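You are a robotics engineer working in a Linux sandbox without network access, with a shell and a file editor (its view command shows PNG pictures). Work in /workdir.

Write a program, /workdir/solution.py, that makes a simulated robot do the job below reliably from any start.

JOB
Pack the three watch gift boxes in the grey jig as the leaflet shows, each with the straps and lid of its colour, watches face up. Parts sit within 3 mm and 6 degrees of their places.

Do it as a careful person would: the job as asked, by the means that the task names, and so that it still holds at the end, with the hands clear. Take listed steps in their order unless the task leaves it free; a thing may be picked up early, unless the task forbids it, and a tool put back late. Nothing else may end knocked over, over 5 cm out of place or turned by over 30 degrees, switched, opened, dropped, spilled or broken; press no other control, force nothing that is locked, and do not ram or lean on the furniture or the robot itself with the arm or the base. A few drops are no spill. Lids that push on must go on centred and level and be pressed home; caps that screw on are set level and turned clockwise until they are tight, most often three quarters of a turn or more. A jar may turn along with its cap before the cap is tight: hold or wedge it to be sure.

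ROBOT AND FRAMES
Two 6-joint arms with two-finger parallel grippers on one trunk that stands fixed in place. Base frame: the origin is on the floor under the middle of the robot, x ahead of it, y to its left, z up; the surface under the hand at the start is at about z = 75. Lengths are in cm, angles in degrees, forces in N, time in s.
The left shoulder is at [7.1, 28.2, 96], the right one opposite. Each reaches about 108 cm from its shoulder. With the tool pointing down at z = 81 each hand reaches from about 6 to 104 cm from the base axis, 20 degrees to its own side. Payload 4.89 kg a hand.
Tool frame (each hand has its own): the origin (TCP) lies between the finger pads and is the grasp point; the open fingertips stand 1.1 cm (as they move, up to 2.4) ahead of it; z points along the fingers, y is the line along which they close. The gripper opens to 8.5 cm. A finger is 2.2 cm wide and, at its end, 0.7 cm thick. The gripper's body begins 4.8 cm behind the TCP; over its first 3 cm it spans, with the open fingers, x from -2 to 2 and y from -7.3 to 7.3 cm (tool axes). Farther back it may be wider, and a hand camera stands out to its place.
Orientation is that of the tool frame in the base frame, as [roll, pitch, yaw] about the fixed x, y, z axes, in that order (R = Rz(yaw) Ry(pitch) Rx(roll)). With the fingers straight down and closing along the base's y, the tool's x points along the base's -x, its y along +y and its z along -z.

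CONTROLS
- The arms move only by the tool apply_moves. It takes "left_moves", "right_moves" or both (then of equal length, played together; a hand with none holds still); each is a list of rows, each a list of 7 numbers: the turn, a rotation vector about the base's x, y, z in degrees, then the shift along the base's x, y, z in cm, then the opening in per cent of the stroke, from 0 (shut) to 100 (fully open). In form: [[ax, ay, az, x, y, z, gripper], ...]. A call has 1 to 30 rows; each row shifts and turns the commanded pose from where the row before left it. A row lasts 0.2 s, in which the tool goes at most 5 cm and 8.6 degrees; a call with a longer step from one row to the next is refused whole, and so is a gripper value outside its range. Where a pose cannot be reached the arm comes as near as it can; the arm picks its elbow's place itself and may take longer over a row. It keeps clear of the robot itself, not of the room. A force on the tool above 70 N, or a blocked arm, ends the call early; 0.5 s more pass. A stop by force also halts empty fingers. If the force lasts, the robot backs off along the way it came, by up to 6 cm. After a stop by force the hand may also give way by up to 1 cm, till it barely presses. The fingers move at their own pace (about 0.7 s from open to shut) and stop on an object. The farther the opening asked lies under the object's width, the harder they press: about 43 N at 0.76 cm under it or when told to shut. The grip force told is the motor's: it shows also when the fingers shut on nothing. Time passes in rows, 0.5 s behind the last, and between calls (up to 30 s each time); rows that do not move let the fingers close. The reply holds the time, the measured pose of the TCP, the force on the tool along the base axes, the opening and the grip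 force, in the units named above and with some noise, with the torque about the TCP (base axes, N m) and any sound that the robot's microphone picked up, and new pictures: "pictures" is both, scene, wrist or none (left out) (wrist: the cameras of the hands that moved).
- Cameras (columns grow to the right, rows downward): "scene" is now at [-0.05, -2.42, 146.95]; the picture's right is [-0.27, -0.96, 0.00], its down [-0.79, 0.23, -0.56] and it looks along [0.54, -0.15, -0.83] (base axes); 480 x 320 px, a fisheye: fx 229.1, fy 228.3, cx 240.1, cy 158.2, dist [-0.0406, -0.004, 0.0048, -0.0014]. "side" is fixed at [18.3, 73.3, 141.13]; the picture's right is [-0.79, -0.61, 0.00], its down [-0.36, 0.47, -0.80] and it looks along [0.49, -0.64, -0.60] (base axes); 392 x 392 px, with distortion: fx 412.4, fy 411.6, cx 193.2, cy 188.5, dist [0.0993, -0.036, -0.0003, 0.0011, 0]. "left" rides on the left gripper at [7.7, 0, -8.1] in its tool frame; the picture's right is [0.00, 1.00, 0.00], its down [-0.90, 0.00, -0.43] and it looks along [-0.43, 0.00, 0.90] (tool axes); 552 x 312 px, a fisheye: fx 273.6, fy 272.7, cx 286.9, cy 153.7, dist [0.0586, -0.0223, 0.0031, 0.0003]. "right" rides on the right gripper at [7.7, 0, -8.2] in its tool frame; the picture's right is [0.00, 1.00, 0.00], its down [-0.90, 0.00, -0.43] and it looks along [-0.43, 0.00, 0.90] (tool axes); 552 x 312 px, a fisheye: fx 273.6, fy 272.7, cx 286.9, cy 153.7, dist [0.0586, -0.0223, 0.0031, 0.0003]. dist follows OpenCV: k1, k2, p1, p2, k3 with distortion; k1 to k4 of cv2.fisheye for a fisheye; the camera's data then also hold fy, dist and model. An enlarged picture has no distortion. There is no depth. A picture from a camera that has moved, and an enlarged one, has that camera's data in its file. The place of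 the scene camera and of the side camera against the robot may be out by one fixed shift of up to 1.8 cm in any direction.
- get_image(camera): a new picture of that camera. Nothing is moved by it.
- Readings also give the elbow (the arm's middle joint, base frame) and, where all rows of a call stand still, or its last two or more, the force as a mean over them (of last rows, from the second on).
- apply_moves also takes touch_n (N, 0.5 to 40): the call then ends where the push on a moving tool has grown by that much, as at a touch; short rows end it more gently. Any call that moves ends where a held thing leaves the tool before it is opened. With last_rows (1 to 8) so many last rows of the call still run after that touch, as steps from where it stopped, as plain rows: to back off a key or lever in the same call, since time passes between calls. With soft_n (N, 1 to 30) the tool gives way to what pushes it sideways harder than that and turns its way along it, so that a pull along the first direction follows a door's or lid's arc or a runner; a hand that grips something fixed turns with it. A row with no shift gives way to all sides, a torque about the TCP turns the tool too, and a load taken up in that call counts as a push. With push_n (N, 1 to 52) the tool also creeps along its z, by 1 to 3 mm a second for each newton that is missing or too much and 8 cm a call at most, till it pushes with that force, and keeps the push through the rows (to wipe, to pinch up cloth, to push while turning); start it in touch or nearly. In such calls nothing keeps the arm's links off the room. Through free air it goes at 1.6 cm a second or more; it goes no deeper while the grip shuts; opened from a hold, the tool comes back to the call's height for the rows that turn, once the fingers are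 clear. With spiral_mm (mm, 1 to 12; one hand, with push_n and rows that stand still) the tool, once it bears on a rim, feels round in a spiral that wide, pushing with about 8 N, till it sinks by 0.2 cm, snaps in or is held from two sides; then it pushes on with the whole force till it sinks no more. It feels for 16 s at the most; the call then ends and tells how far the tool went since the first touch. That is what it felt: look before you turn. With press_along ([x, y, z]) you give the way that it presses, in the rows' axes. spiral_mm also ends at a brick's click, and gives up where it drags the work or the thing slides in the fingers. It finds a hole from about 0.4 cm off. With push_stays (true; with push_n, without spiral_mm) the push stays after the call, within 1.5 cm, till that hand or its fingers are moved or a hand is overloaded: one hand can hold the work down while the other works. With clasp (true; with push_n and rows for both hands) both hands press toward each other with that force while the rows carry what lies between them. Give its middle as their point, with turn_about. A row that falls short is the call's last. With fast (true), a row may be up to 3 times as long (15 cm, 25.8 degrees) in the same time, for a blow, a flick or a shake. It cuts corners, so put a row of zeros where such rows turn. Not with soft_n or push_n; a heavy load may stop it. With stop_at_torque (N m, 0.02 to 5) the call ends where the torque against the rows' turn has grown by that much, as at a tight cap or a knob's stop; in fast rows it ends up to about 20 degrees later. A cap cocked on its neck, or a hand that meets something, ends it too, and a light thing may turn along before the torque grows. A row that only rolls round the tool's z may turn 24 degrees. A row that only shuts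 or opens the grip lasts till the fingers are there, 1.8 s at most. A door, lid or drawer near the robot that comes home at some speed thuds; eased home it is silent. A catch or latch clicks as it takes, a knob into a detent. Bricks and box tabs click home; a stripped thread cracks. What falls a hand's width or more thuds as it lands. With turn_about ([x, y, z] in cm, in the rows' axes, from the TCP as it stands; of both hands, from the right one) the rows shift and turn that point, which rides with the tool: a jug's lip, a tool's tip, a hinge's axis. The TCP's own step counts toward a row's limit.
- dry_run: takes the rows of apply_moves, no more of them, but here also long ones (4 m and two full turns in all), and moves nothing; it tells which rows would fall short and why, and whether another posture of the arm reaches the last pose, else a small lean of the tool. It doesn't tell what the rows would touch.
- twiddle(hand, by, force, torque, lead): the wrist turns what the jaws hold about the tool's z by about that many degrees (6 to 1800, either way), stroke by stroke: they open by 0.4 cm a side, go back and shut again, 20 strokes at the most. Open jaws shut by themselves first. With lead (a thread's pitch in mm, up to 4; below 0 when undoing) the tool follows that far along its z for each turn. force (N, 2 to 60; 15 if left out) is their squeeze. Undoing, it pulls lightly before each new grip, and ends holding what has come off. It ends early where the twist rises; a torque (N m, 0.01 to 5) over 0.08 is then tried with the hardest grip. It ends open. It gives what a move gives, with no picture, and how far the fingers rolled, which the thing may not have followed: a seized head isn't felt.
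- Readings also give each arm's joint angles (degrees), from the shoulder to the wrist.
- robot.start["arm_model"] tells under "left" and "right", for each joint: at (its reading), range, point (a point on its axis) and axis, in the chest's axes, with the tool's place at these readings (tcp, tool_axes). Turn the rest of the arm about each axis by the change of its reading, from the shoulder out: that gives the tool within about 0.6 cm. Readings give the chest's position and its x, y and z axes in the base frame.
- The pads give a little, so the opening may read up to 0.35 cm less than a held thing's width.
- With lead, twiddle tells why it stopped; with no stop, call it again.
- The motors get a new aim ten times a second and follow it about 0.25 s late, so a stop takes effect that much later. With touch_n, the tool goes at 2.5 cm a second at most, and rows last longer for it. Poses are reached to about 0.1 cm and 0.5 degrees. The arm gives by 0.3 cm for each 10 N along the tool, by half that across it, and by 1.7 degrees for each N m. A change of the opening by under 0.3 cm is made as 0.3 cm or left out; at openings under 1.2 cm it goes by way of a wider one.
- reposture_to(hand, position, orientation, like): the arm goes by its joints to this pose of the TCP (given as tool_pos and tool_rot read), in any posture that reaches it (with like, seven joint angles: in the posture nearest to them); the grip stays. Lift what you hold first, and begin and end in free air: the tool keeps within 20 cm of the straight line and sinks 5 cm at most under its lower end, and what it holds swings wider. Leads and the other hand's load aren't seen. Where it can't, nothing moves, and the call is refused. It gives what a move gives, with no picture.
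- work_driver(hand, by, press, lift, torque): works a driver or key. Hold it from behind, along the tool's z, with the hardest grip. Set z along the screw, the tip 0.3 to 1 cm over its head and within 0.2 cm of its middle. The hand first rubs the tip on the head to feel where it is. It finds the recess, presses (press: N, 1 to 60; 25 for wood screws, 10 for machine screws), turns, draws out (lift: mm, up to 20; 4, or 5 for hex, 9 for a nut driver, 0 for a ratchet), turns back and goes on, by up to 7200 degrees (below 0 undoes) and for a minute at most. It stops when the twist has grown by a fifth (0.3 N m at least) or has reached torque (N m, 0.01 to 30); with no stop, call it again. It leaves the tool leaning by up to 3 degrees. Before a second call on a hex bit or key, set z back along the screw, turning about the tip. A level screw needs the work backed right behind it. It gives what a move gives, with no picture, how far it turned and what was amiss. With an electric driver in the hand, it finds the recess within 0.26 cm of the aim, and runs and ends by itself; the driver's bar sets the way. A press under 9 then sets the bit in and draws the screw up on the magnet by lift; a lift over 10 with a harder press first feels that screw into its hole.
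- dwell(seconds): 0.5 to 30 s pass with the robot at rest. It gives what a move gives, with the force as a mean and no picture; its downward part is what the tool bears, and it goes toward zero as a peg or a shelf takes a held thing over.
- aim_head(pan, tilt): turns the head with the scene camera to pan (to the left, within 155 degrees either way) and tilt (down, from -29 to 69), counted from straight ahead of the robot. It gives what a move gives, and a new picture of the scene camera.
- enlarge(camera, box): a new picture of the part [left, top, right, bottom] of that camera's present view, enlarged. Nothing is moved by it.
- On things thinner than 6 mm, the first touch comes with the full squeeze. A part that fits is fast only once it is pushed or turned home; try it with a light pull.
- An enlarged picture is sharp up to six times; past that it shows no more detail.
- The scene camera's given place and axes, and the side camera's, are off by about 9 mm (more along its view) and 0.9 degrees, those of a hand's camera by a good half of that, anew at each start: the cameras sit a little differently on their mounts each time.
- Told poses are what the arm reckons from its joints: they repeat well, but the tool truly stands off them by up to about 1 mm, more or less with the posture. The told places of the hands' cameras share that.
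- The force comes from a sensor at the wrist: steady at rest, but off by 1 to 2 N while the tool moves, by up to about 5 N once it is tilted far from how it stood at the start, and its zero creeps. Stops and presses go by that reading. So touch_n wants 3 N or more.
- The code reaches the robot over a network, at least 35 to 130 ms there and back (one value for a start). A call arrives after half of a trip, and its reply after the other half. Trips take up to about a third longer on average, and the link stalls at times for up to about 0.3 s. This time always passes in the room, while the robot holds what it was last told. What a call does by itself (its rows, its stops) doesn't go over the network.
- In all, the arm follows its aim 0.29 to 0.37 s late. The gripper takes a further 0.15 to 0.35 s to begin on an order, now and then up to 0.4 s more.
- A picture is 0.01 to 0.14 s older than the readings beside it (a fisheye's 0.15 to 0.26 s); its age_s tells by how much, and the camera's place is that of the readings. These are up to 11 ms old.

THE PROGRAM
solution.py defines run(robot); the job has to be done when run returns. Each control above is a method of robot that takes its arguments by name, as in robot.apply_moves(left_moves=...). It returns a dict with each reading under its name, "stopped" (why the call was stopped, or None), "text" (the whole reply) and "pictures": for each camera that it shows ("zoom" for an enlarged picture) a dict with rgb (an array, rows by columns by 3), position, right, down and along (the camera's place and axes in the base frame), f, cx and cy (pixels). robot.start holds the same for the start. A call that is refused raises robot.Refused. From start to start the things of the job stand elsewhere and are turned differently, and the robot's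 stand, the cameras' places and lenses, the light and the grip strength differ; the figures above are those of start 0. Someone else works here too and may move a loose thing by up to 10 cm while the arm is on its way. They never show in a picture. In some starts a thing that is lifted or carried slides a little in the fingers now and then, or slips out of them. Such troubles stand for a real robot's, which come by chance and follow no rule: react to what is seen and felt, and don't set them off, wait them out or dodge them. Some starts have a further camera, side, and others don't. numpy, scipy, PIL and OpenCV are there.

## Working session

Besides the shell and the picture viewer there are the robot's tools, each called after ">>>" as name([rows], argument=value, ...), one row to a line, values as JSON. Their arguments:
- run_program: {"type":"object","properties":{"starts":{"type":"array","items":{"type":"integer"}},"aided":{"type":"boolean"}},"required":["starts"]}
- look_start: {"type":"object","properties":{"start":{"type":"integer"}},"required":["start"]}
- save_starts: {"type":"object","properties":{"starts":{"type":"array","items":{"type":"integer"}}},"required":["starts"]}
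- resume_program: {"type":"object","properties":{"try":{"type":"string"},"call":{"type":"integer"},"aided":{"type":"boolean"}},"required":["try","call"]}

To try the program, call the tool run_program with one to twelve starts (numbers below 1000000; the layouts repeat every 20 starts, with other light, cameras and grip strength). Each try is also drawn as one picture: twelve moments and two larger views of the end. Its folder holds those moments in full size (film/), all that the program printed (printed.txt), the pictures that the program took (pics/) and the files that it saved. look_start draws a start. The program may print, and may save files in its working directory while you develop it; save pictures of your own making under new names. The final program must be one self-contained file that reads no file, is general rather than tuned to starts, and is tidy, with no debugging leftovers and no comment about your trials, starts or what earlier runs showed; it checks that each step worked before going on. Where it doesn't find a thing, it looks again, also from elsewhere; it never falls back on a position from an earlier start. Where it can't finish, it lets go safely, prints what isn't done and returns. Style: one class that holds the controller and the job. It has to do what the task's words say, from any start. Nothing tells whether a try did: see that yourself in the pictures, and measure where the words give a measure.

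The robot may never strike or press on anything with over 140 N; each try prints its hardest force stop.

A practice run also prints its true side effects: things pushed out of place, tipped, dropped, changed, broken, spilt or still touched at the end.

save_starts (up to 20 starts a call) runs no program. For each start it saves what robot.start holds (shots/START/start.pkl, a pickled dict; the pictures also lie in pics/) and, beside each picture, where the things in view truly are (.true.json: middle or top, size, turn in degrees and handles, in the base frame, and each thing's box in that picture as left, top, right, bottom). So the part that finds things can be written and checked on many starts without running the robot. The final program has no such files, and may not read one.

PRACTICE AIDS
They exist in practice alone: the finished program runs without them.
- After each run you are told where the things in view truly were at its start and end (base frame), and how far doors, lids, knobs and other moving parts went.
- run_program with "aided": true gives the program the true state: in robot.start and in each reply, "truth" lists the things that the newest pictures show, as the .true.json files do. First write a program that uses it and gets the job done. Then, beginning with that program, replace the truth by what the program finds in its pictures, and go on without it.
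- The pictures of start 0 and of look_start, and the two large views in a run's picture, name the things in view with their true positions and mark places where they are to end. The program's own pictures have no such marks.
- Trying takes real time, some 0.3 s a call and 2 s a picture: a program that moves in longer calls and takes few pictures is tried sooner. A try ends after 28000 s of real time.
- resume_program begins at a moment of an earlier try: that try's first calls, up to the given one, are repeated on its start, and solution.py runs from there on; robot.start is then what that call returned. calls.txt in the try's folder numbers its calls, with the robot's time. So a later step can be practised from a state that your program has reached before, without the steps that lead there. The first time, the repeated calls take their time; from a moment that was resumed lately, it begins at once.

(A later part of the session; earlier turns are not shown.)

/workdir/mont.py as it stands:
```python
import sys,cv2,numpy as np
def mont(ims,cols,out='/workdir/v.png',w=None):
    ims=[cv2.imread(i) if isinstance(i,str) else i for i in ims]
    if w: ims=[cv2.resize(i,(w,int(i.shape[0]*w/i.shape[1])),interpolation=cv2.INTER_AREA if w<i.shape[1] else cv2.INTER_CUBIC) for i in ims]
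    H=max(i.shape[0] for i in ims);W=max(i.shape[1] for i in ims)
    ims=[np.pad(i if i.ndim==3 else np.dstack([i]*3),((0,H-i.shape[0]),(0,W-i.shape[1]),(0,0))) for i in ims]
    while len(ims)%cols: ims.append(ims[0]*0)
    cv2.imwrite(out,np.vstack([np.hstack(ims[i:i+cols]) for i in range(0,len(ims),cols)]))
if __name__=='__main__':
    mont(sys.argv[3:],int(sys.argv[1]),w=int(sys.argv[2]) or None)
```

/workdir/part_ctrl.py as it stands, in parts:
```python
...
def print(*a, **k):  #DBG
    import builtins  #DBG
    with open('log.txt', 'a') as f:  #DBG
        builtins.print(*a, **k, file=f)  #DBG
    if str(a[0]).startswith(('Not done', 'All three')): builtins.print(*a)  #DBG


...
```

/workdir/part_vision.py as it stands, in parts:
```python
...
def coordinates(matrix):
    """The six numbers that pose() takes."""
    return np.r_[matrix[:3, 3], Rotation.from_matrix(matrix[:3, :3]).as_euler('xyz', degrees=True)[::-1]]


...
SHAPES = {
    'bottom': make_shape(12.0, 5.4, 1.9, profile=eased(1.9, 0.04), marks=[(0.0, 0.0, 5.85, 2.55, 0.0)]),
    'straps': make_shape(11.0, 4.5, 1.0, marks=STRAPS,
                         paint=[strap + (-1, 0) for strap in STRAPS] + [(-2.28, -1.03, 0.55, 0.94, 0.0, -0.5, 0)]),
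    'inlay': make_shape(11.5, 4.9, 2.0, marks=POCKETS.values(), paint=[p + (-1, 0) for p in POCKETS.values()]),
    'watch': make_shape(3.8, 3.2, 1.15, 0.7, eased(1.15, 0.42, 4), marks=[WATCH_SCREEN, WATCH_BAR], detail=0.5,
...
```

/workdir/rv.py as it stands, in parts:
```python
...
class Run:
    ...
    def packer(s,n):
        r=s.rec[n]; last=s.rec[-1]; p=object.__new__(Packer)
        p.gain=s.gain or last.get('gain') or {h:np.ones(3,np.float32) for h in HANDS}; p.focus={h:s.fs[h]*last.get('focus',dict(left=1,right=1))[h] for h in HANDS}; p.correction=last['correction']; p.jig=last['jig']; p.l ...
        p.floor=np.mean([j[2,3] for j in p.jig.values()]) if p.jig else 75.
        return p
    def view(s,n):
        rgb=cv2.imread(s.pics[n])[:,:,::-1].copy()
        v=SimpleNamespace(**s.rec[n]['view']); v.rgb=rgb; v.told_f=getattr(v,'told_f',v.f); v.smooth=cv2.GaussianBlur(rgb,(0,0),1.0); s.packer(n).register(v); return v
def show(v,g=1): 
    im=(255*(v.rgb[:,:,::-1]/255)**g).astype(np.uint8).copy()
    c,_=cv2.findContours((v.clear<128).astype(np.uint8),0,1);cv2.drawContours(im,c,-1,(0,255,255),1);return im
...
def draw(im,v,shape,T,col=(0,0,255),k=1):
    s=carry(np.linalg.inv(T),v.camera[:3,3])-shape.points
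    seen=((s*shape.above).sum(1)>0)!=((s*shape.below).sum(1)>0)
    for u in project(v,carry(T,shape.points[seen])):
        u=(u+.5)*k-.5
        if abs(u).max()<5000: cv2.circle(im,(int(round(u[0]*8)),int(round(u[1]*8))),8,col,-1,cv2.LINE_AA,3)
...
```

```bash
cd /workdir && sed -n 292,580p part_ctrl.py
```

```text
            goal = pose(x=-1) @ goal
        self.opening[hand] = STROKE
        self.travel(hand, drawn_in(hand, goal))
        return self.look(hand)

    def note_parts(self, views, middle=None, radius=30):
        """Brings the list of loose parts up to date with pictures, and returns those that they show."""
        seen = [part for view in views
                for part in find_parts(view, carry(view.hand, (4, 0, 0)) if middle is None else middle, radius, self.floor)
                if self.on_table(part.pose[:3, 3])]
        found = []
        for part in sorted(seen, key=lambda part: -part.score):
            rivals = [other for other in self.loose if covers(part, other.pose[:3, 3]) or covers(other, part.pose[:3, 3])]
            if not any(other.score > part.score < 1.3 or any(other is new for new in found) for other in rivals):
                self.forget(*rivals)
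                self.loose.append(part)
                found.append(part)
        return found

    def forget(self, *parts):
        self.loose = [other for other in self.loose if not any(other is part for part in parts)]

    def on_table(self, point):
        """Whether a place is neither on the jig nor under the leaflet."""
        x, y, _ = carry(np.linalg.inv(self.jig[self.active or HANDS[0]]), point)
        behind, aside, _ = carry(np.linalg.inv(self.leaflet), point)
        return outline_distance(x + PLATE_SHIFT, y, JIG.length / 2, JIG.width / 2) > 0 and (
            behind < 0 or abs(aside) > LEAFLET_HALF_WIDTH)

    # ------------------------------------------------------------ getting to know the table

    def survey(self):
        """Finds the jig and the leaflet, calibrates both cameras on the jig and lists the loose parts."""
        for hand in HANDS:
            self.move(hand, [raised(self.where(hand), max(106 - self.where(hand)[2, 3], 0.1))])
        self.park('right')
        views, fixtures = [], None
        for shift in (0, 10):
            for side in (1, -1):
                for x, y in ((42, 48), (62, 48), (82, 48), (82, 17), (62, 17), (42, 17)):
                    views.append(self.look_down_at((x + shift, side * (y - shift / 2)), 106))
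            for hand in HANDS:
                self.gain[hand] = white_gain(np.vstack([view.rgb[::8, ::8].reshape(-1, 3) for view in views if view.name == hand]))
            for view in views:
                self.register(view)
            fixtures = find_fixtures(views)
            if fixtures:
                break
        if not fixtures:
            raise RuntimeError('the jig and the leaflet were not found')
        jig, self.leaflet = fixtures
        print('fixtures', coordinates(jig).round(1), coordinates(self.leaflet).round(1))  #DBG
        for hand in HANDS[::-1]:
            jig_views = self.calibrate(hand, jig)
        self.floor = np.mean([self.jig[hand][2, 3] for hand in HANDS])
        self.read_tags(jig_views)
        rough, self.leaflet = self.leaflet, None
        for view in views:
            self.register(view)
        self.leaflet = locate(LEAFLET, views + jig_views, raised(rough, self.floor - rough[2, 3]),
                              (1, 1, 0, 3, 0, 0), (3, 3, 0, 4, 0, 0))[0]
        for view in views + jig_views[:1]:
            self.register(view)
        self.note_parts(views + jig_views[:1])
        print('leaflet', coordinates(self.leaflet).round(1), len(self.loose), ' '.join('%s%s(%.0f,%.0f)' % (p.kind[:3], (p.colour or '')[:3], *p.pose[:2, 3]) for p in self.loose))  #DBG

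    def calibrate(self, hand, jig):
        """Finds the camera's true place on the hand and the jig's exact pose, as this arm reckons it."""
        above = jig @ pose(-2, 0, 20)
        self.opening[hand] = STROKE
        views = []
        for goal in (above, above @ pose(yaw=85), above @ pose(yaw=-85),
                     jig @ pose(-3, -NEST_PITCH, 5.5), jig @ pose(-3, NEST_PITCH, 5.5),
                     jig @ pose(-6, 8 * SIDE[hand], 5.5, -70 * SIDE[hand])):
            self.travel(hand, drawn_in(hand, goal))
            views.append(self.look(hand))
        jig = raised(jig, self.feel_plate(hand, jig) - PLATE_HEIGHT - jig[2, 3])

        plate = corners((-8, 7), (-14, 14), (PLATE_HEIGHT,))
        apparent = []
        for view in views[:3]:
            guess = search_edges(JIG, [view], jig, np.array([3.5, 3.5, 3, 4, 0, 0]))[0]
            guess = locate(JIG, [view], guess, (1, 1, 1, 2, 1, 1), (1, 1, 1, 1.5, 0, 0))[0]
            apparent.append(carry(np.linalg.inv(view.camera) @ guess, plate))

        def split(values):
            return pose(*values[:6]), jig @ pose(values[6], values[7], 0, values[8])

        def misses(values):
            correction, where = split(values)
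            return np.concatenate([(carry(view.told @ correction, points) - carry(where, plate)).ravel()
                                   for view, points in zip(views, apparent)] + [0.05 * values[:6]])

        def scene(values):
            correction, where = split(values)
            return [(SimpleNamespace(**{**vars(view), 'camera': view.told @ correction, 'f': view.f * values[9]}), where)
                    for view in views]

        values = least_squares(misses, np.zeros(9), loss='soft_l1', f_scale=0.2).x
        values, support = fit_edges(JIG, scene, np.r_[values, 1], np.r_[np.ones(9), 0.001], (0.3, 0.15, 0.08, 0.05, 0.04))
        print('calibration', hand, values.round(3), round(support, 2), coordinates(split(values)[1]).round(2))  #DBG
        if support < 0.3:
            raise RuntimeError('the %s camera could not be calibrated on the jig' % hand)
        (self.correction[hand], self.jig[hand]), self.focus[hand] = split(values), values[9]
        grey = carry(self.jig[hand], corners(np.linspace(-5, 5, 20), np.linspace(-13, 13, 40), (PLATE_HEIGHT,)))
        self.gain[hand] = white_gain(np.vstack([sample(view.rgb, project(view, grey[shows(view, grey)])) for view in views[:3]]))
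        print('gain', self.gain[hand])  #DBG
        for view in views:
            self.register(view)
        return views

    def feel_plate(self, hand, jig):
        """The height of the jig's plate, by a light touch."""
        self.opening[hand] = 3.0
        touch = jig @ pose(z=PLATE_HEIGHT + tip_reach(3.0))
        self.travel(hand, raised(touch, 4))
        self.move(hand, [raised(touch, 0.6)], speed=0.3, touch_n=TOUCH)
        if self.move(hand, [raised(touch, -2)], speed=0.1, touch_n=TOUCH):
            raise RuntimeError('the jig was not where it seemed to be')
        height = self.where(hand)[2, 3] - tip_reach(self.reading[hand + '_finger_gap'])
        self.move(hand, [raised(touch, 5)])
        return height

    def read_tags(self, views):
        """Gives each nest the colour of its tag."""
        places = (NEST_PITCH, 0.0, -NEST_PITCH)
        tags = np.stack([corners(TAG_X + np.linspace(-0.3, 0.3, 4), y + np.linspace(-2, 2, 9), (PLATE_HEIGHT,))
                         for y in places])
        amounts = sum(np.stack([materials(view, carry(self.jig[view.name], tags))[colour].mean(1) for colour in COLOURS], 1)
                      for view in views[:3])
        order = max(permutations(range(3)), key=lambda order: amounts[range(3), order].sum())
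        self.nests = [SimpleNamespace(colour=COLOURS[k], place=pose(0, y, PLATE_HEIGHT), packed={})
                      for k, y in zip(order, places)]

    def find(self, kind, colour):
        """A loose part of this kind; looks over the table again if none is known."""
        def known():
            return [part for part in self.loose if part.kind == kind and part.colour == colour]

        if not known():
            middle = self.jig[HANDS[0]][:2, 3]
            places = [middle + (x, y) for x in (-20, -3, 14, 28) for y in (-50, -30, -10, 10, 30, 50)]
            places = [point for point in places if point[0] < self.leaflet[0, 3]
                      or abs(point[1] - self.leaflet[1, 3]) > LEAFLET_HALF_WIDTH]
            for yaw in (0, 35):
                left = list(places)
                while left and not known():
                    here = self.where(self.active or HANDS[0])[:2, 3]
                    point = left.pop(int(np.argmin([np.linalg.norm(point - here) for point in left])))
                    self.note_parts([self.look_down_at(point, 96, -yaw * np.sign(point[1]))])
        return max(known(), key=lambda part: part.score, default=None)

    # ------------------------------------------------------------ picking

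    def plan_grasp(self, hand, part, nest, view=None):
        """The best way to take a part so that it can also be packed; with a picture, what that shows round it counts."""
        shape, step = SHAPES[part.kind], STEPS[part.kind]
        room = self.finger_room(view, part) if view else lambda where, gap: 1.0
        near = [(other, where) for other, where in self.things(hand, but=part)
                if np.linalg.norm(where[:2, 3] - part.pose[:2, 3]) < 14 + other.width / 2]
        refused = [where for other, where in self.refusals if other == hand]
        habit = len(refused) + 0.1 * max(-SIDE[hand] * part.pose[1, 3], 0) - 0.8 * (hand == self.active)
        seat = self.seat_of(hand, nest, part.kind)
        options = []
        for turn in range(0, 360, 15 if part.kind == 'charger' else 180):
            for shift in (0, -1, 1, -2, 2, -3, 3) if shape.length > 5 else (0,):
                for lean in (0, -6, 6, -12, 12, -18, 18, -24, 24):
                    lift = PAD_HALF_WIDTH * abs(np.sin(np.radians(lean)))
                    local = pose(shift, 0, shape.height - step.depth + lift, turn, lean) @ pose(z=tip_reach(shape.width))
                    where = part.pose @ local
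                    packing = min(step.turns, key=lambda way: abs(wrap(turn + way)))
                    poses = (where, where @ pose(z=HOVER), raised(where, HOVER),
                             raised(seat @ pose(yaw=packing) @ local, 3))
                    if not all(reachable(hand, p) for p in poses):
                        continue
                    tight = max(stretch(hand, p) for p in poses) - EASY_STRETCH
                    cost = (habit + abs(coordinates(where)[3]) / 90 + abs(wrap(turn + packing)) / 70 + 0.8 * abs(shift) + 0.3 * abs(lean)
                            + 150 * max(tight, 0) + sum(10 for p in refused if np.abs(p - where).max() < 0.5))
                    for margin in (0.55, 0.3):
                        gap = shape.width + 2 * margin
                        leaflet = self.leaflet_gap(where, gap)
                        space = min(room(where, gap), clearance(carry(where, hand_points(gap)), near) + 0.1)
                        if leaflet > 0.3:
                            options.append(SimpleNamespace(
                                hand=hand, pose=where, gap=gap, key=(turn, shift, lean),
                                cost=cost + 4 * (0.55 - margin) + 15 * max(0.45 - space, 0) + 10 * max(1.5 - leaflet, 0) ** 2))
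                    if tight < 0 and leaflet > 1.5:
                        break
        return min(options, key=lambda option: option.cost, default=None)

    def finger_room(self, view, part):
        """A function that tells how much bare table the picture shows round the fingertips of a grasp."""
        cell, steps = 0.1, np.arange(-9, 9, 0.1)
        points = (corners(steps, steps, (self.floor,)) + (*part.pose[:2, 3], 0)).reshape(len(steps), len(steps), 3)
        judged = shows(without(view, [carry(part.pose, SHAPES[part.kind].points)], 0.15), points)
        blocked = cv2.blur((1 - materials(view, points)['green']) * judged, (3, 3)) > 0.6
        distance = distance_transform_edt(~blocked) - distance_transform_edt(blocked) if blocked.any() else None

        def room(where, gap):
            if distance is None:
                return 1.0
            ys = gap / 2 + np.array([0, 0.4, PAD_THICKNESS + 0.2])
            tips = carry(where, corners(np.linspace(-1, 1, 5) * PAD_HALF_WIDTH, np.r_[ys, -ys], (-tip_reach(gap),)))
            cells = np.clip(np.rint((tips[:, :2] - points[0, 0, :2]) / cell).astype(int), 0, len(blocked) - 1)
            return max(distance[cells[:, 0], cells[:, 1]].min() * cell, -0.5)

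        return room

    def look_at_part(self, hand, part):
        """Looks at a loose part from where the hand is.  Returns the picture and the part as it lies now, if it does."""
        shape = SHAPES[part.kind]
        view = self.look(hand, carry(part.pose, corners(np.array([-1, 1]) * (shape.length / 2 + 2),
                                                        np.array([-1, 1]) * (shape.width / 2 + 3), (0, shape.height))))
        if not part.flat:
            where, support = locate(shape, [view], part.pose, (0.2, 0.2, 0.1, 2, 1, 1), (0.6, 0.6, 0, 4, 0, 0))
            part.pose = where
            return view, part if support > 0.6 * part.support else None
        self.forget(part)
        found = [other for other in self.note_parts([view], part.pose[:2, 3], 10)
                 if (other.kind, other.colour) == (part.kind, part.colour)]
        return view, min(found, key=lambda other: np.linalg.norm(other.pose[:2, 3] - part.pose[:2, 3]), default=None)

    def pick(self, part, nest):
        """Takes hold of a part.  False if it was gone or could not be held."""
        shape = SHAPES[part.kind]
        grasp = min(filter(None, [self.plan_grasp(hand, part, nest) for hand in HANDS]), key=lambda g: g.cost, default=None)
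        for _ in range(5):
            if grasp is None:
                break
            hand, place = grasp.hand, part.pose[:2, 3]
            self.opening[hand] = shape.width + 2.0
            if not self.travel(hand, grasp.pose @ pose(z=HOVER)):
                self.refusals.append((hand, grasp.pose))
                break
            view, seen = self.look_at_part(hand, part)
            if seen is None:
                print('   part not there')  #DBG
                self.forget(part)
                self.search_round(part.kind, part.colour, place, thorough=not part.flat)
                return False
            part = seen
            if part.flat:
                part.pose = locate(shape, [view], raised(part.pose, self.floor - part.pose[2, 3]),
                                   (0.2, 0.2, 0, 1, 0, 0), (0.3, 0.3, 0, 0, 0, 0))[0]
            grasp = self.plan_grasp(hand, part, nest, view)
            if grasp is None:
                break
            print('   seen', hand, coordinates(part.pose).round(2)[:4 if part.flat else 6], round(part.support, 2), round(part.match, 2), 'grasp', grasp.key, round(grasp.gap, 1), round(grasp.cost, 1))  #DBG
            change = offset(view.hand, grasp.pose @ pose(z=HOVER))
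            if np.linalg.norm(change[:3]) < 3.5 and np.abs(change[3:]).max() < 25 and self.close_in(grasp, part):
                return True
        part.score -= 0.5
        return False

    def close_in(self, grasp, part):
        """Comes down round a part, makes sure that it still lies there and closes the fingers on it."""
        hand, shape = grasp.hand, SHAPES[part.kind]
        turning = part.kind != 'charger'
        self.opening[hand] = grasp.gap
        lowest = self.floor + SHAPES['lid'].height + tip_reach(grasp.gap) + 0.6
        self.move(hand, [grasp.pose @ pose(z=max(lowest - grasp.pose[2, 3], STEPS[part.kind].depth + 0.8))], rest=2)
        where, support = self.measure(hand, part, (0.2, 0.2, 0.05, 2 * turning, 0, 0))
        change = offset(part.pose, where)
        if support < 0.5 * part.support or np.abs(change[:2]).max() > 0.2 or abs(change[3]) > 4:
            print('   moved', change.round(2)[:4], round(support, 2))  #DBG
            return False
        self.move(hand, [grasp.pose], speed=0.4, touch_n=TOUCH + 1)
        if np.linalg.norm(offset(grasp.pose, self.where(hand))[:3]) < 0.25:
            self.set_opening(hand, shape.width - SQUEEZE)
            where, support = self.measure(hand, part, (0.15, 0.2, 0.08, 3 * turning, 0, 0))
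            grip = np.linalg.inv(self.where(hand)) @ where
            if not turning:
                grip = grip @ pose(yaw=-np.degrees(np.arctan2(grip[1, 0] - grip[0, 1], grip[0, 0] + grip[1, 1])))
            print('   grip', self.reading[hand + '_finger_gap'], self.reading[hand + '_grip_force'], coordinates(grip).round(2), round(support, 2), self.reading[hand + '_ft_force'])  #DBG
            if self.holding(hand) and abs(self.reading[hand + '_finger_gap'] - shape.width) < 0.3 and support > 0.25:
                self.held = SimpleNamespace(kind=part.kind, colour=part.colour, grip=grip)
                self.free_places += [part.pose] * part.flat
                self.refusals = []
                self.forget(part)
                return True
            self.set_opening(hand, grasp.gap + 0.5)
        print('   refused', offset(grasp.pose, self.where(hand)).round(2))  #DBG
        self.refusals.append((hand, grasp.pose))
        self.move(hand, [grasp.pose @ pose(z=3)], speed=0.9)
        return False

    def measure(self, hand, part, spread):
        """Refines the pose of a loose part from close by."""
        shape = SHAPES[part.kind]
```

```bash
cd /workdir && cat rv.py mkres.py ed.py build.py stats.py; ls runs; df -h . | tail -1
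```

```text
"""Loads the views of a debug run."""
import pickle,glob,sys,json,os
sys.path.insert(0,'/workdir')
import solution as S
from solution import *
from mont import mont
np.set_printoptions(suppress=True,linewidth=200,precision=2)
del print
class Run:
    gain=None
    def __init__(s,name):
        s.dir=glob.glob(f'/workdir/runs/{name}*')[0]; s.rec=[None]; s.fs={h:1 for h in HANDS}
        with open(s.dir+'/views.pkl','rb') as f:
            while True:
                try: s.rec.append(pickle.load(f))
                except EOFError: break
        s.pics=[None]+sorted(glob.glob(s.dir+'/pics/*_zoom.png'),key=lambda f:int(os.path.basename(f).split('_')[0]))
        s.start=int(s.dir.split('start')[-1].split('_')[0])
    def __len__(s): return min(len(s.rec),len(s.pics))
    def packer(s,n):
        r=s.rec[n]; last=s.rec[-1]; p=object.__new__(Packer)
        p.gain=s.gain or last.get('gain') or {h:np.ones(3,np.float32) for h in HANDS}; p.focus={h:s.fs[h]*last.get('focus',dict(left=1,right=1))[h] for h in HANDS}; p.correction=last['correction']; p.jig=last['jig']; p.leaflet=last['leaflet']; p.nests=r['nests']; p.held=r['held']; p.loose=r['loose']; p.active=r['view']['name']
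        p.floor=np.mean([j[2,3] for j in p.jig.values()]) if p.jig else 75.
        return p
    def view(s,n):
        rgb=cv2.imread(s.pics[n])[:,:,::-1].copy()
        v=SimpleNamespace(**s.rec[n]['view']); v.rgb=rgb; v.told_f=getattr(v,'told_f',v.f); v.smooth=cv2.GaussianBlur(rgb,(0,0),1.0); s.packer(n).register(v); return v
def show(v,g=1): 
    im=(255*(v.rgb[:,:,::-1]/255)**g).astype(np.uint8).copy()
    c,_=cv2.findContours((v.clear<128).astype(np.uint8),0,1);cv2.drawContours(im,c,-1,(0,255,255),1);return im
def classes(v):
    col={'green':(0,90,0),'blue':(255,60,0),'pink':(180,100,255),'brown':(0,130,200),'white':(255,255,255),'black':(0,0,0)}
    Y,X=np.indices(v.rgb.shape[:2]); P=carry(v.camera,np.dstack([(X-v.centre[0])/v.f,(Y-v.centre[1])/v.f,X*0+1])*10); m=materials(v,P)
    return np.clip(sum(m[k][...,None]*np.array(c) for k,c in col.items()),0,255).astype(np.uint8)
def draw(im,v,shape,T,col=(0,0,255),k=1):
    s=carry(np.linalg.inv(T),v.camera[:3,3])-shape.points
    seen=((s*shape.above).sum(1)>0)!=((s*shape.below).sum(1)>0)
    for u in project(v,carry(T,shape.points[seen])):
        u=(u+.5)*k-.5
        if abs(u).max()<5000: cv2.circle(im,(int(round(u[0]*8)),int(round(u[1]*8))),8,col,-1,cv2.LINE_AA,3)
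def tpose(t): return pose(*t['centre'][:2],t['centre'][2]-t['size'][2]/2,t['yaw']+90)
def rect(v,T,z,hx,hy,s=0.01,grid=.5):
    # top view in the part's frame: x up, y left
    X,Y=np.meshgrid(np.arange(hx,-hx,-s),np.arange(hy,-hy,-s),indexing='ij')
    im=sample(v.rgb,project(v,carry(T,np.stack([X,Y,X*0+z],-1))))[:,:,::-1]
    im=(255*(im/255)**.6).astype(np.uint8).copy()
    if grid:
        for x in np.arange(-np.floor(hx),hx,grid):
            r=int(round((hx-x)/s)); im[min(r,len(im)-1),::5]=(0,0,255); cv2.putText(im,'%g'%x,(0,r),0,.4,(0,255,255))
        for y in np.arange(-np.floor(hy),hy,grid):
            k=int(round((hy-y)/s)); im[::5,min(k,im.shape[1]-1)]=(0,0,255); cv2.putText(im,'%g'%y,(k,10),0,.4,(0,255,255))
    return im
def recal(r,fs=0):
    last=r.rec[-1]
    for first in (13,19):
        views=[r.view(n) for n in range(first,first+6)]; hand=views[0].name; jig=last['jig'][hand]; c0=last['correction'][hand]
        scene=lambda p:[(SimpleNamespace(**{**vars(v),'camera':v.told@c0@pose(*p[:6]),'f':v.f*(1+p[9]/100)}),jig@pose(p[6],p[7],0,p[8])) for v in views]
        p,s=fit_edges(JIG,scene,np.zeros(10),np.r_[np.ones(9),fs],(0.08,0.05,0.04,0.03))
        r.fs[hand]=1+p[9]/100; last['correction'][hand]=c0@pose(*p[:6]); last['jig'][hand]=jig@pose(p[6],p[7],0,p[8])
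    return r
def kind_of(t):
    return next((k for k,w in dict(bottom='bottom',straps='strap',inlay='inlay',watch='smartwatch',charger='charger',lid='lid').items() if w in t['name']),None)
def true_pose(r,n,t):
    """truth in the arm's frame"""
    j=r.rec[-1]['jig'][r.rec[n]['view']['name']]
    d=j[:3,3]-np.r_[np.round(j[:2,3]/2.5)*2.5,75]
    k=kind_of(t); T=tpose(t); T[2,3]=t['foot_top_z'][0]
    return pose(*d)@T
"""mkres.py RUN VIEW codefile: builds a solution.py that restores the state at a view and runs test(p); prints the call to resume at"""
import sys,os,pickle,base64,subprocess
subprocess.run('python3 build.py dbg',shell=True)
from rv import *
r=Run(sys.argv[1]); n=int(sys.argv[2]); rec=r.rec[n]
calls=[l.split() for l in open(r.dir+'/calls.txt')]
k=[int(c[0]) for c in calls if c[-1]=='enlarge'][n-1]
st={a:rec[a] for a in ('held','jig','leaflet','nests','gain','focus','correction','loose')}
st['mount']={h:next(np.linalg.inv(q['view']['hand'])@q['view']['told'] for q in r.rec[1:] if q['view']['name']==h) for h in HANDS}
st['active']=rec['view']['name']; st['floor']=np.mean([j[2,3] for j in rec['jig'].values()])
st.update(rec.get('more',{}))
s=open('solution.py').read(); s=s[:s.index('def run(robot):')]
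s+=open(sys.argv[3]).read()+f'''

def run(robot):
    import pickle,base64
    robot.start['pictures']={{h:robot.get_image(camera=h)['pictures'][h] for h in HANDS}}
    p=Packer(robot); vars(p).update(pickle.loads(base64.b64decode({base64.b64encode(pickle.dumps(st))!r})))
    if p.held: p.opening[p.active]=SHAPES[p.held.kind].width-SQUEEZE
    test(p)
'''
open('solution.py','w').write(s); print('resume',os.path.basename(r.dir),'call',k-1)
V,F,C='part_vision.py','part_find.py','part_ctrl.py'
def sub(f,a,b,c=1):
    s=open(f).read(); assert s.count(a)>=1,(f,a); open(f,'w').write(s.replace(a,b) if c==0 else s.replace(a,b,c))
def between(f,a,b,new):
    """replace from the start of a up to (not including) b"""
    s=open(f).read(); i=s.index(a); j=s.index(b,i+len(a)) if b else len(s); open(f,'w').write(s[:i]+new+s[j:])
import sys
s=''.join(open(f'/workdir/part_{n}.py').read() for n in('vision','find','ctrl'))
if 'dbg' not in sys.argv:
    s='\n'.join(l for l in s.split('\n') if '#DBG' not in l)
    while '\n\n\n\n' in s: s=s.replace('\n\n\n\n','\n\n\n')
open('/workdir/solution.py','w').write(s); compile(s,'solution.py','exec')
"""stats.py RUNPREFIX...: unusual events and per-kind statistics of debug logs"""
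import re,sys,glob,numpy as np
np.set_printoptions(suppress=True,precision=2,linewidth=200)
S={}
vec=lambda s:[np.array(m.replace(',',' ').split(),float) for m in re.findall(r'\[([-\d. ,e]+)\]',re.sub(r'\[v\d+\]','',s))]
def short(l): return re.sub(r'([ \[]-?)0\.',r'\1.',re.sub(r' +',' ',re.sub(r' *\[v(\d+)\]',r' v\1',l)).replace('[ ','[').replace(' ]',']')).strip()[:150]
for d in sorted(sum((glob.glob(f'runs/{a}*') for a in sys.argv[1:] if a[0]!='-'),[])):
    L=open(d+'/log.txt').read().splitlines(); ev=[]; head=''; prev=None; nd=0
    for l in L:
        m=re.match(r'(bottom|straps|inlay|watch|charger|lid) (\w+) ([\d.]+)$',l)
        if m:
            kind=m[1]; head=f'{m[1]} {m[2]} {float(m[3]):.0f}'; nd=0
            if prev==m.group(1,2): ev.append('AGAIN '+head)
            prev=m.group(1,2); continue
        for key in ('inspect','down','held','base'):
            if re.search(r'\b'+key+r' \[',l):
                v=vec(l)[-1 if key=='base' else 0]; su=re.search(r'\] ([\d.]+)',l)
                S.setdefault((key,kind),[]).append(np.r_[v,float(su[1]) if su else 0])
        if 'down [' in l:
            nd+=1
            if nd>1: ev.append(head+': try %d '%nd+short(l)[:60])
        if re.search(r'STOP|SHORT|refused|moved|not there|put back|round \[|SLID|Not done|nudge|stray|Trace',l) or len(re.findall(r'\[v\d+\]',l))>6 and head: ev.append(head+': '+short(l))
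    print('==',d[5:],L[-1][-60:],head); [print('  ',e) for e in ev if '-q' not in sys.argv]
if '-s' in sys.argv:
  for k in sorted(S):
    A=np.array(S[k]); print(*k,len(A),'med',np.median(A,0),'sd',A.std(0)[:-1],'minsup %.2f'%A[:,-1].min())
002_start1
003_start1
004_start1
005_start1
006_start1
007_start20
007_start21
007_start22
008_start1
009_start2
010_start1
011_start3
011_start5
013_start104
013_start106
013_start107
013_start108
013_start110
013_start112
014_start109
014_start3
014_start5
015_start109
016_start109
016_start110
016_start3
016_start5
017_start110
/dev/vda        252G  2.3G   79G   3% /
```

```bash
cd /workdir && python3 stats.py 016 -s; ls runs/017_start110 runs/017_start110/pics | head -30; cat runs/017_start110/log.txt | head -40; cat t3.py
```

```text
== 016_start109 All three boxes are packed. lid blue 615
== 016_start110 All three boxes are packed. lid blue 636
   straps black 204: v41 moved [.21 .43 -. -.54] .26
   straps black 204: v42 part not there
   straps black 204: v43 round [([56.8, -46.8, 74.9, 37.9, .0, .0], 1.83)]
   AGAIN straps black 218
   AGAIN inlay blue 380
   charger blue 531: try 2 down [.01 .04 .28 .01 -.1 .1] short .05 True [.1, .0, -.5] 1
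   charger blue 531: try 3 down [-.05 -.11 .27 .01 .2 .1] short .07 True [-.4, .7, -.7]
   charger blue 531: try 4 down [.02 .04 .07 .04 .1 .2] short .09 False [-.3, -.2, 2.6]
   lid blue 636: try 2 down [.04 .02 1.18 -.16 -.06 -.07] short 0 True [.0, -.1, .9
   lid blue 636: try 3 down [-.01 .05 1.11 -.02 .04 -.37] short 0 True [-1.2, .6, -
   lid blue 636: try 4 down [.03 -.04 1.18 -.1 -.06 .13] short 0 True [-.5, -.2, .4
   lid blue 636: try 5 down [-.07 -.07 .94 .13 .04 -.07] short 0 True [-.8, -.1, .1
   lid blue 636: try 6 down [.09 -.03 -.11 .1 .01 .18] short 0 True [-.7, .4, 1.4] 
== 016_start3 All three boxes are packed. lid blue 586
   charger pink 452: put back at [61.7 3.6 77.5]
   charger pink 452: v98 round [([61.9, 3.7, 75.0, .0, .0, .0], 1.9)]
   AGAIN charger pink 480
== 016_start5 All three boxes are packed. lid blue 860
   straps black 206: STOP stopped in row 8 (right hand): the held thing left the tool; the commanded pose is now the measured one [67.45, -38.69, 82.06] 4.04 .0 226.1
   straps black 206: v43 v44 v45 round [([67.2, -45.3, 75.2, -123.5, .0, .0], 1.12)]
   AGAIN straps black 239
   straps black 239: v47 refused [-.02 .05 .31 .19 . -.2]
   straps pink 285: try 2 down [.04 .06 1.25 .1 -.34 .12] short 1.25 False [-.2, .4, -
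   inlay black 360: try 2 down [.07 .12 .1 -.06 .25 .02] short 0 True [.4, -1.1, .8] 1
   inlay blue 421: v77 v78 v79 v80 v81 v82 v83 v84 v85 v86 v87 v88 v89 v90 v91 seen right [94.87 -33.43 74.98 11.89] .89 .94 grasp (0, 0, 0) 6.0 -.6
   AGAIN watch blue 593
   AGAIN watch blue 614
   watch blue 614: put back at [73.3 -28. 77.5]
   watch blue 614: v124 round [([73.3, -27.9, 75.1, -17.6, .0, .0], 1.68)]
   AGAIN watch blue 636
   charger pink 688: put back at [90.7 -1.2 77.7]
   charger pink 688: v141 round [([91.1, -1.1, 75.2, .0, .0, .0], 1.11)]
   AGAIN charger pink 713
   charger pink 713: refused [.07 .01 .38 -.1 .3 -.12]
   charger pink 713: SHORT right [89.93 -2.45 84.87] [89.48, -1.9, 84.72] arm can: row 9 (row 9: joint 3 at its end (1 is at the shoulder); short by .1 cm and 3.0 degrees)
   AGAIN charger pink 732
   lid black 791: try 2 down [.02 -.02 -.07 -.08 -.1 .2] short 0 True [.8, .7, .7] 1
base bottom 12 med [-0.01  0.   -0.01  0.88] sd [0.02 0.02 0.03] minsup 0.85
base charger 17 med [ 0.03  0.01 -0.05  0.63] sd [0.05 0.03 0.13] minsup 0.48
base inlay 14 med [ 0.01  0.   -0.01  0.8 ] sd [0.02 0.02 0.05] minsup 0.66
base lid 18 med [ 0.01  0.   -0.08  0.69] sd [0.03 0.03 0.16] minsup 0.58
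base straps 13 med [ 0.    0.01 -0.03  0.73] sd [0.13 0.04 0.06] minsup 0.68
base watch 15 med [ 0.01  0.01 -0.01  0.78] sd [0.04 0.03 0.1 ] minsup 0.68
down bottom 12 med [ 0.01 -0.01 -0.03  0.03 -0.1   0.    7.2 ] sd [0.03 0.03 0.08 0.15 0.11 0.13] minsup 4.20
down charger 15 med [ 0.   -0.01  0.07 -0.06  0.    0.   18.3 ] sd [0.04 0.05 0.1  0.1  0.11 0.09] minsup 4.20
down inlay 14 med [ 0.04  0.02  0.01 -0.06  0.05 -0.01  9.  ] sd [0.04 0.04 0.1  0.15 0.24 0.1 ] minsup 5.70
down lid 18 med [ 0.01  0.01 -0.07  0.02  0.    0.   10.7 ] sd [0.04 0.04 0.58 0.13 0.09 0.15] minsup 4.90
down straps 13 med [ 0.   -0.01  1.17  0.03  0.    0.1   9.5 ] sd [0.04 0.06 0.09 0.15 0.15 0.1 ] minsup 5.00
down watch 14 med [ 0.03  0.01  0.07 -0.03 -0.03  0.   19.1 ] sd [0.04 0.04 0.04 0.15 0.15 0.12] minsup 18.40
held bottom 12 med [0.   0.   0.01 0.66] sd [0.02 0.01 0.04] minsup 0.59
held charger 17 med [-0.01  0.    0.    0.67] sd [0. 0. 0.] minsup 0.52
held inlay 14 med [ 0.02  0.   -0.02  0.66] sd [0.02 0.01 0.13] minsup 0.46
held lid 18 med [0.   0.   0.01 0.92] sd [0.02 0.01 0.17] minsup 0.10
held straps 13 med [0.   0.   0.01 0.82] sd [0.02 0.   0.05] minsup 0.36
held watch 15 med [-0.01  0.    0.08  0.55] sd [0.01 0.   0.15] minsup 0.43
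inspect bottom 12 med [-0.05  0.01 -0.01  0.03 -0.15 -0.03  0.76] sd [0.03 0.05 0.03 0.16 0.21 0.08] minsup 0.67
inspect charger 12 med [0.04 0.01 0.04 0.   0.25 0.04 0.82] sd [0.06 0.04 0.04 0.   0.26 0.05] minsup 0.64
inspect inlay 13 med [-0.02  0.01  0.03 -0.04  0.1   0.06  0.87] sd [0.04 0.04 0.06 0.12 0.64 0.1 ] minsup 0.79
inspect lid 12 med [ 0.   -0.02 -0.03  0.04 -0.04  0.    0.91] sd [0.04 0.04 0.03 0.18 0.26 0.11] minsup 0.87
inspect straps 14 med [-0.04 -0.01 -0.01  0.05 -0.17  0.18  0.93] sd [0.11 0.08 0.03 0.27 0.14 0.09] minsup 0.89
inspect watch 14 med [-0.03  0.01  0.12 -0.04  0.54  0.14  0.63] sd [0.06 0.06 0.07 0.28 0.62 0.4 ] minsup 0.54
runs/017_start110:
calls.txt
film
film.png
log.txt
pics
printed.txt
solution.py
views.pkl

runs/017_start110/pics:
452_left.json
452_left.png
453_right.json
453_right.png
455_zoom.json
455_zoom.png
463_zoom.json
463_zoom.png
472_zoom.json
472_zoom.png
480_zoom.json
480_zoom.png
489_zoom.json
489_zoom.png
497_zoom.json
497_zoom.png
505_zoom.json
505_zoom.png
   [v1]   held [-0.02 -0.   -0.05] 0.08 slid [ 0.01  0.   -0.99 -0.11 -0.32 -0.06] 0.95 10.6
   base [0.02 0.02 0.09] 0.67 [ 0.   -0.01  0.25]
(0, 0.25) free [ 0.03 -0.    1.7 ] [-0.2, 0.0, -0.6] [0.01, -0.04, 0.01] 655.4 None
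(0, 0.25) touch [ 0.02 -0.    1.16] [-0.9, 0.2, 1.2] [-0.02, -0.14, 0.02] 657.6 stopped in row 9 (left hand): the force on the tool changed by as much as was asked; the commanded pose now lies on the row's line, as far along as the tool got
(0, 0.25) dwell [ 0.02 -0.01  1.16] [-0.9, -0.2, 1.2] [0.02, -0.13, 0.02] 658.8 None
(0, 0.25) push [ 0.02 -0.01  1.14] [-1.2, -0.5, 2.5] [0.0, -0.17, 0.02] 660.5 None
(0, 0.25) push [ 0.01 -0.01  1.14] [-0.8, 0.2, 2.5] [-0.08, -0.12, 0.02] 662.1 None
   [v2]   held [ 0.  0. -0.] 0.95 or [ 0.   -0.   -0.   -0.    0.02 -0.07] 0.95 10.8
   base [-0.    0.01  0.12] 0.7 [-0.03  0.01  0.19]
(0, -0.25) free [0.02 0.   1.63] [-0.1, 0.6, -0.5] [-0.07, -0.02, 0.0] 667.4 None
(0, -0.25) touch [0.05 0.   1.18] [-0.5, 0.1, 0.5] [0.0, -0.1, 0.02] 669.7 stopped in row 9 (left hand): the force on the tool changed by as much as was asked; the commanded pose now lies on the row's line, as far along as the tool got
(0, -0.25) dwell [0.04 0.01 1.19] [-0.6, 0.3, 0.0] [0.03, -0.09, 0.0] 670.8 None
(0, -0.25) push [0.05 0.   1.15] [-1.0, 0.4, 3.5] [0.04, -0.05, 0.0] 672.5 None
(0, -0.25) push [ 0.07 -0.01  1.16] [-0.6, 0.6, 2.2] [0.0, -0.05, 0.0] 674.2 None
   [v3]   held [-0. -0.  0.] 0.95 or [-0.   -0.    0.    0.    0.09 -0.07] 0.95 11.1
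   base [ 0.03 -0.01 -0.05] 0.69 [ 0.   -0.    0.04]
(0.25, 0) free [-0.04  0.06  1.62] [-0.6, 0.1, -0.1] [0.01, -0.1, 0.0] 679.2 None
(0.25, 0) touch [-0.07  0.03 -0.08] [-0.6, -1.3, 0.2] [-0.03, -0.12, -0.01] 683.9 stopped in row 19 (left hand): the force on the tool changed by as much as was asked; the commanded pose now lies on the row's line, as far along as the tool got
(0.25, 0) dwell [-0.07  0.03 -0.09] [-0.7, -0.6, 2.2] [0.0, -0.12, -0.03] 685.1 None
(0.25, 0) push [-0.07  0.03 -0.1 ] [-0.8, -0.2, 2.7] [-0.02, -0.14, -0.02] 686.7 None
(0.25, 0) push [-0.07  0.03 -0.1 ] [-0.7, -0.1, 2.8] [-0.04, -0.11, 0.0] 688.4 None
   [v4]   held [ 0.   -0.   -0.01] 0.93 or [ 0.01 -0.01  0.01 -0.01 -0.08 -0.07] 0.95 10.9
   base [ 0.01  0.17 -0.01] 0.59 [-0.02  0.2  -0.14]
(-0.25, 0) free [ 0.07 -0.03  1.68] [-1.1, -0.6, -0.7] [0.1, -0.17, 0.02] 694.1 None
(-0.25, 0) touch [ 0.09 -0.07  1.14] [-0.5, 0.0, 1.3] [0.04, -0.18, 0.01] 696.4 stopped in row 9 (left hand): the force on the tool changed by as much as was asked; the commanded pose now lies on the row's line, as far along as the tool got
(-0.25, 0) dwell [ 0.09 -0.08  1.15] [-0.6, 0.2, 1.2] [0.01, -0.17, 0.01] 697.5 None
(-0.25, 0) push [ 0.1  -0.07  1.09] [-0.8, -0.1, 2.5] [-0.01, -0.26, 0.04] 699.2 None
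(-0.25, 0) push [ 0.09 -0.04  1.08] [-1.3, -2.8, 2.6] [-0.06, -0.33, 0.04] 700.9 None
   [v5]   held [ 0.02 -0.   -0.  ] 0.89 slid [ 0.02 -0.    0.01  0.02 -0.65 -0.06] 0.95 10.5
   base [ 0.06  0.19 -0.  ] 0.59 [-0.    0.23 -0.16]
(0, 0.12) free [-0.05 -0.04  1.67] [-0.2, 0.4, -0.4] [-0.04, -0.06, 0.01] 706.1 None
(0, 0.12) touch [-0.04 -0.06  1.17] [0.1, 0.0, 0.9] [0.03, -0.05, 0.01] 708.6 stopped in row 9 (left hand): the force on the tool changed by as much as was asked; the commanded pose now lies on the row's line, as far along as the tool got
(0, 0.12) dwell [-0.05 -0.06  1.17] [-0.4, -0.1, 0.7] [0.03, -0.1, 0.02] 709.7 None
(0, 0.12) push [-0.04 -0.07  1.16] [-0.6, 0.0, 2.3] [0.06, -0.07, 0.01] 711.5 None
(0, 0.12) push [-0.03 -0.09  1.14] [-0.9, 0.5, 4.2] [0.01, -0.07, 0.02] 713.2 None
   [v6]   held [ 0.   -0.   -0.01] 0.95 or [ 0.   -0.    0.01 -0.01 -0.01 -0.06] 0.95 10.4
   base [ 0.07  0.18 -0.01] 0.61 [0.14 0.09 0.14]
(0, -0.12) free [ 0.04 -0.01  1.63] [-0.9, -0.2, -0.1] [0.05, -0.16, 0.02] 718.5 None
(0, -0.12) touch [-0.04 -0.01 -0.11] [-0.6, -0.1, 2.5] [0.15, -0.07, 0.04] 723.0 None
(0, -0.12) dwell [-0.04 -0.01 -0.11] [-1.1, -0.2, 2.7] [0.15, -0.14, 0.02] 724.1 None
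from rv import *
from multiprocessing import Pool
def job(name):
    r=recal(Run(name),float(os.environ.get('FS',0))); print(r.fs); out=[]
    for n in range(25,len(r)):
        if not r.rec[n]['truth']: continue
        v=r.view(n)
        for t in r.rec[n]['truth']:
            k=kind_of(t)
            if k is None or t['tilt']>0 or abs(t['foot_top_z'][0]-75)>.01: continue
            T=true_pose(r,n,t); loc=carry(np.linalg.inv(v.hand),T[:3,3])
            if np.hypot(*loc[:2])>1.2 or loc[2]<-14: continue
            sp=(.3,.3,.3,2*(k!='charger'),2,2)
            w,s=locate(SHAPES[k],[v],T,sp,(.3,.3,.3,1*(k!='charger'),0,0))
            G=pose(*T[:3,3],coordinates(v.hand)[3]); e=offset(G,w@np.linalg.inv(T)@G)
            out.append((k,int(np.digitize(-loc[2],[3.5,7])),name,n,s,*e))
    return out
if __name__=='__main__':
    with Pool(2) as P: R=sum(P.map(job,sys.argv[1:] or ['014_start109','014_start3','014_start5']),[])
    for o in R:
        if abs(np.array(o[5:8])).max()>.2: print(o[:4],np.array(o[4:]))
    for k in SHAPES:
        for c in range(3):
            A=np.array([o[4:] for o in R if o[:2]==(k,c)])
            if len(A): print(k,c,len(A),'sup %.2f'%np.median(A[:,0]),'med',np.median(A[:,1:],0),'sd',A[:,1:].std(0),'max',abs(A[:,1:]).max(0))
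```

```bash
cd /workdir && export OMP_NUM_THREADS=1 && python3 build.py dbg && cat > t5.py <<'E'
from rv import *
r=Run('016_start110')
ims=[]
for n in (131,135):
    v=r.view(n); p=r.packer(n); hand=v.name; nest=p.nests[2]
    print(n,hand,coordinates(v.hand),[(t['name'],t['centre'],t['yaw']) for t in r.rec[n]['truth'] if abs(t['centre'][1]-(p.jig[hand]@nest.place)[1,3])<3 and abs(t['centre'][0]-p.jig[hand][0,3])<5])
    print({k:coordinates(p.jig[hand]@w)[:4] for k,w in nest.packed.items()})
    im=show(v,.7); im=cv2.resize(im,None,fx=1.7,fy=1.7,interpolation=cv2.INTER_CUBIC)
    for k,c in (('inlay',(0,0,255)),('bottom',(0,255,0))): draw(im,v,SHAPES[k],p.jig[hand]@nest.packed[k],c,1.7)
    ims.append(im)
cv2.imwrite('v.png',np.hstack(ims))
E
python3 t5.py
```

```text
131 left [60.58 -4.56 84.64  0.58 -0.06  0.1 ] [('finished smartwatch', [60.0, -4.5, 78.9], -90.0), ('blue box bottom', [57.5, -4.5, 76.5], 90.0), ('blue strap pack', [57.5, -4.5, 76.3], -90.0), ('brown box inlay', [57.5, -4.5, 77.8], -89.0)]
{'bottom': array([57.43, -4.5 , 75.59,  0.1 ]), 'straps': array([57.35, -4.46, 75.74, -0.07]), 'inlay': array([57.39, -4.47, 76.74,  0.09]), 'watch': array([59.76, -4.44, 78.34, -0.33]), 'charger': array([54.52, -4.52, 78.34,  0.09])}
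135 left [60.59 -4.46 85.55  0.13  0.01 -0.19] [('finished smartwatch', [60.0, -4.5, 78.9], -90.0), ('blue box bottom', [57.5, -4.5, 76.5], 90.0), ('blue strap pack', [57.5, -4.4, 76.3], -90.0), ('brown box inlay', [57.5, -4.5, 77.8], -90.0)]
{'bottom': array([57.43, -4.5 , 75.59,  0.1 ]), 'straps': array([57.35, -4.46, 75.74, -0.07]), 'inlay': array([57.39, -4.47, 76.74,  0.09]), 'watch': array([59.76, -4.44, 78.34, -0.33]), 'charger': array([54.52, -4.52, 78.34,  0.09])}
```

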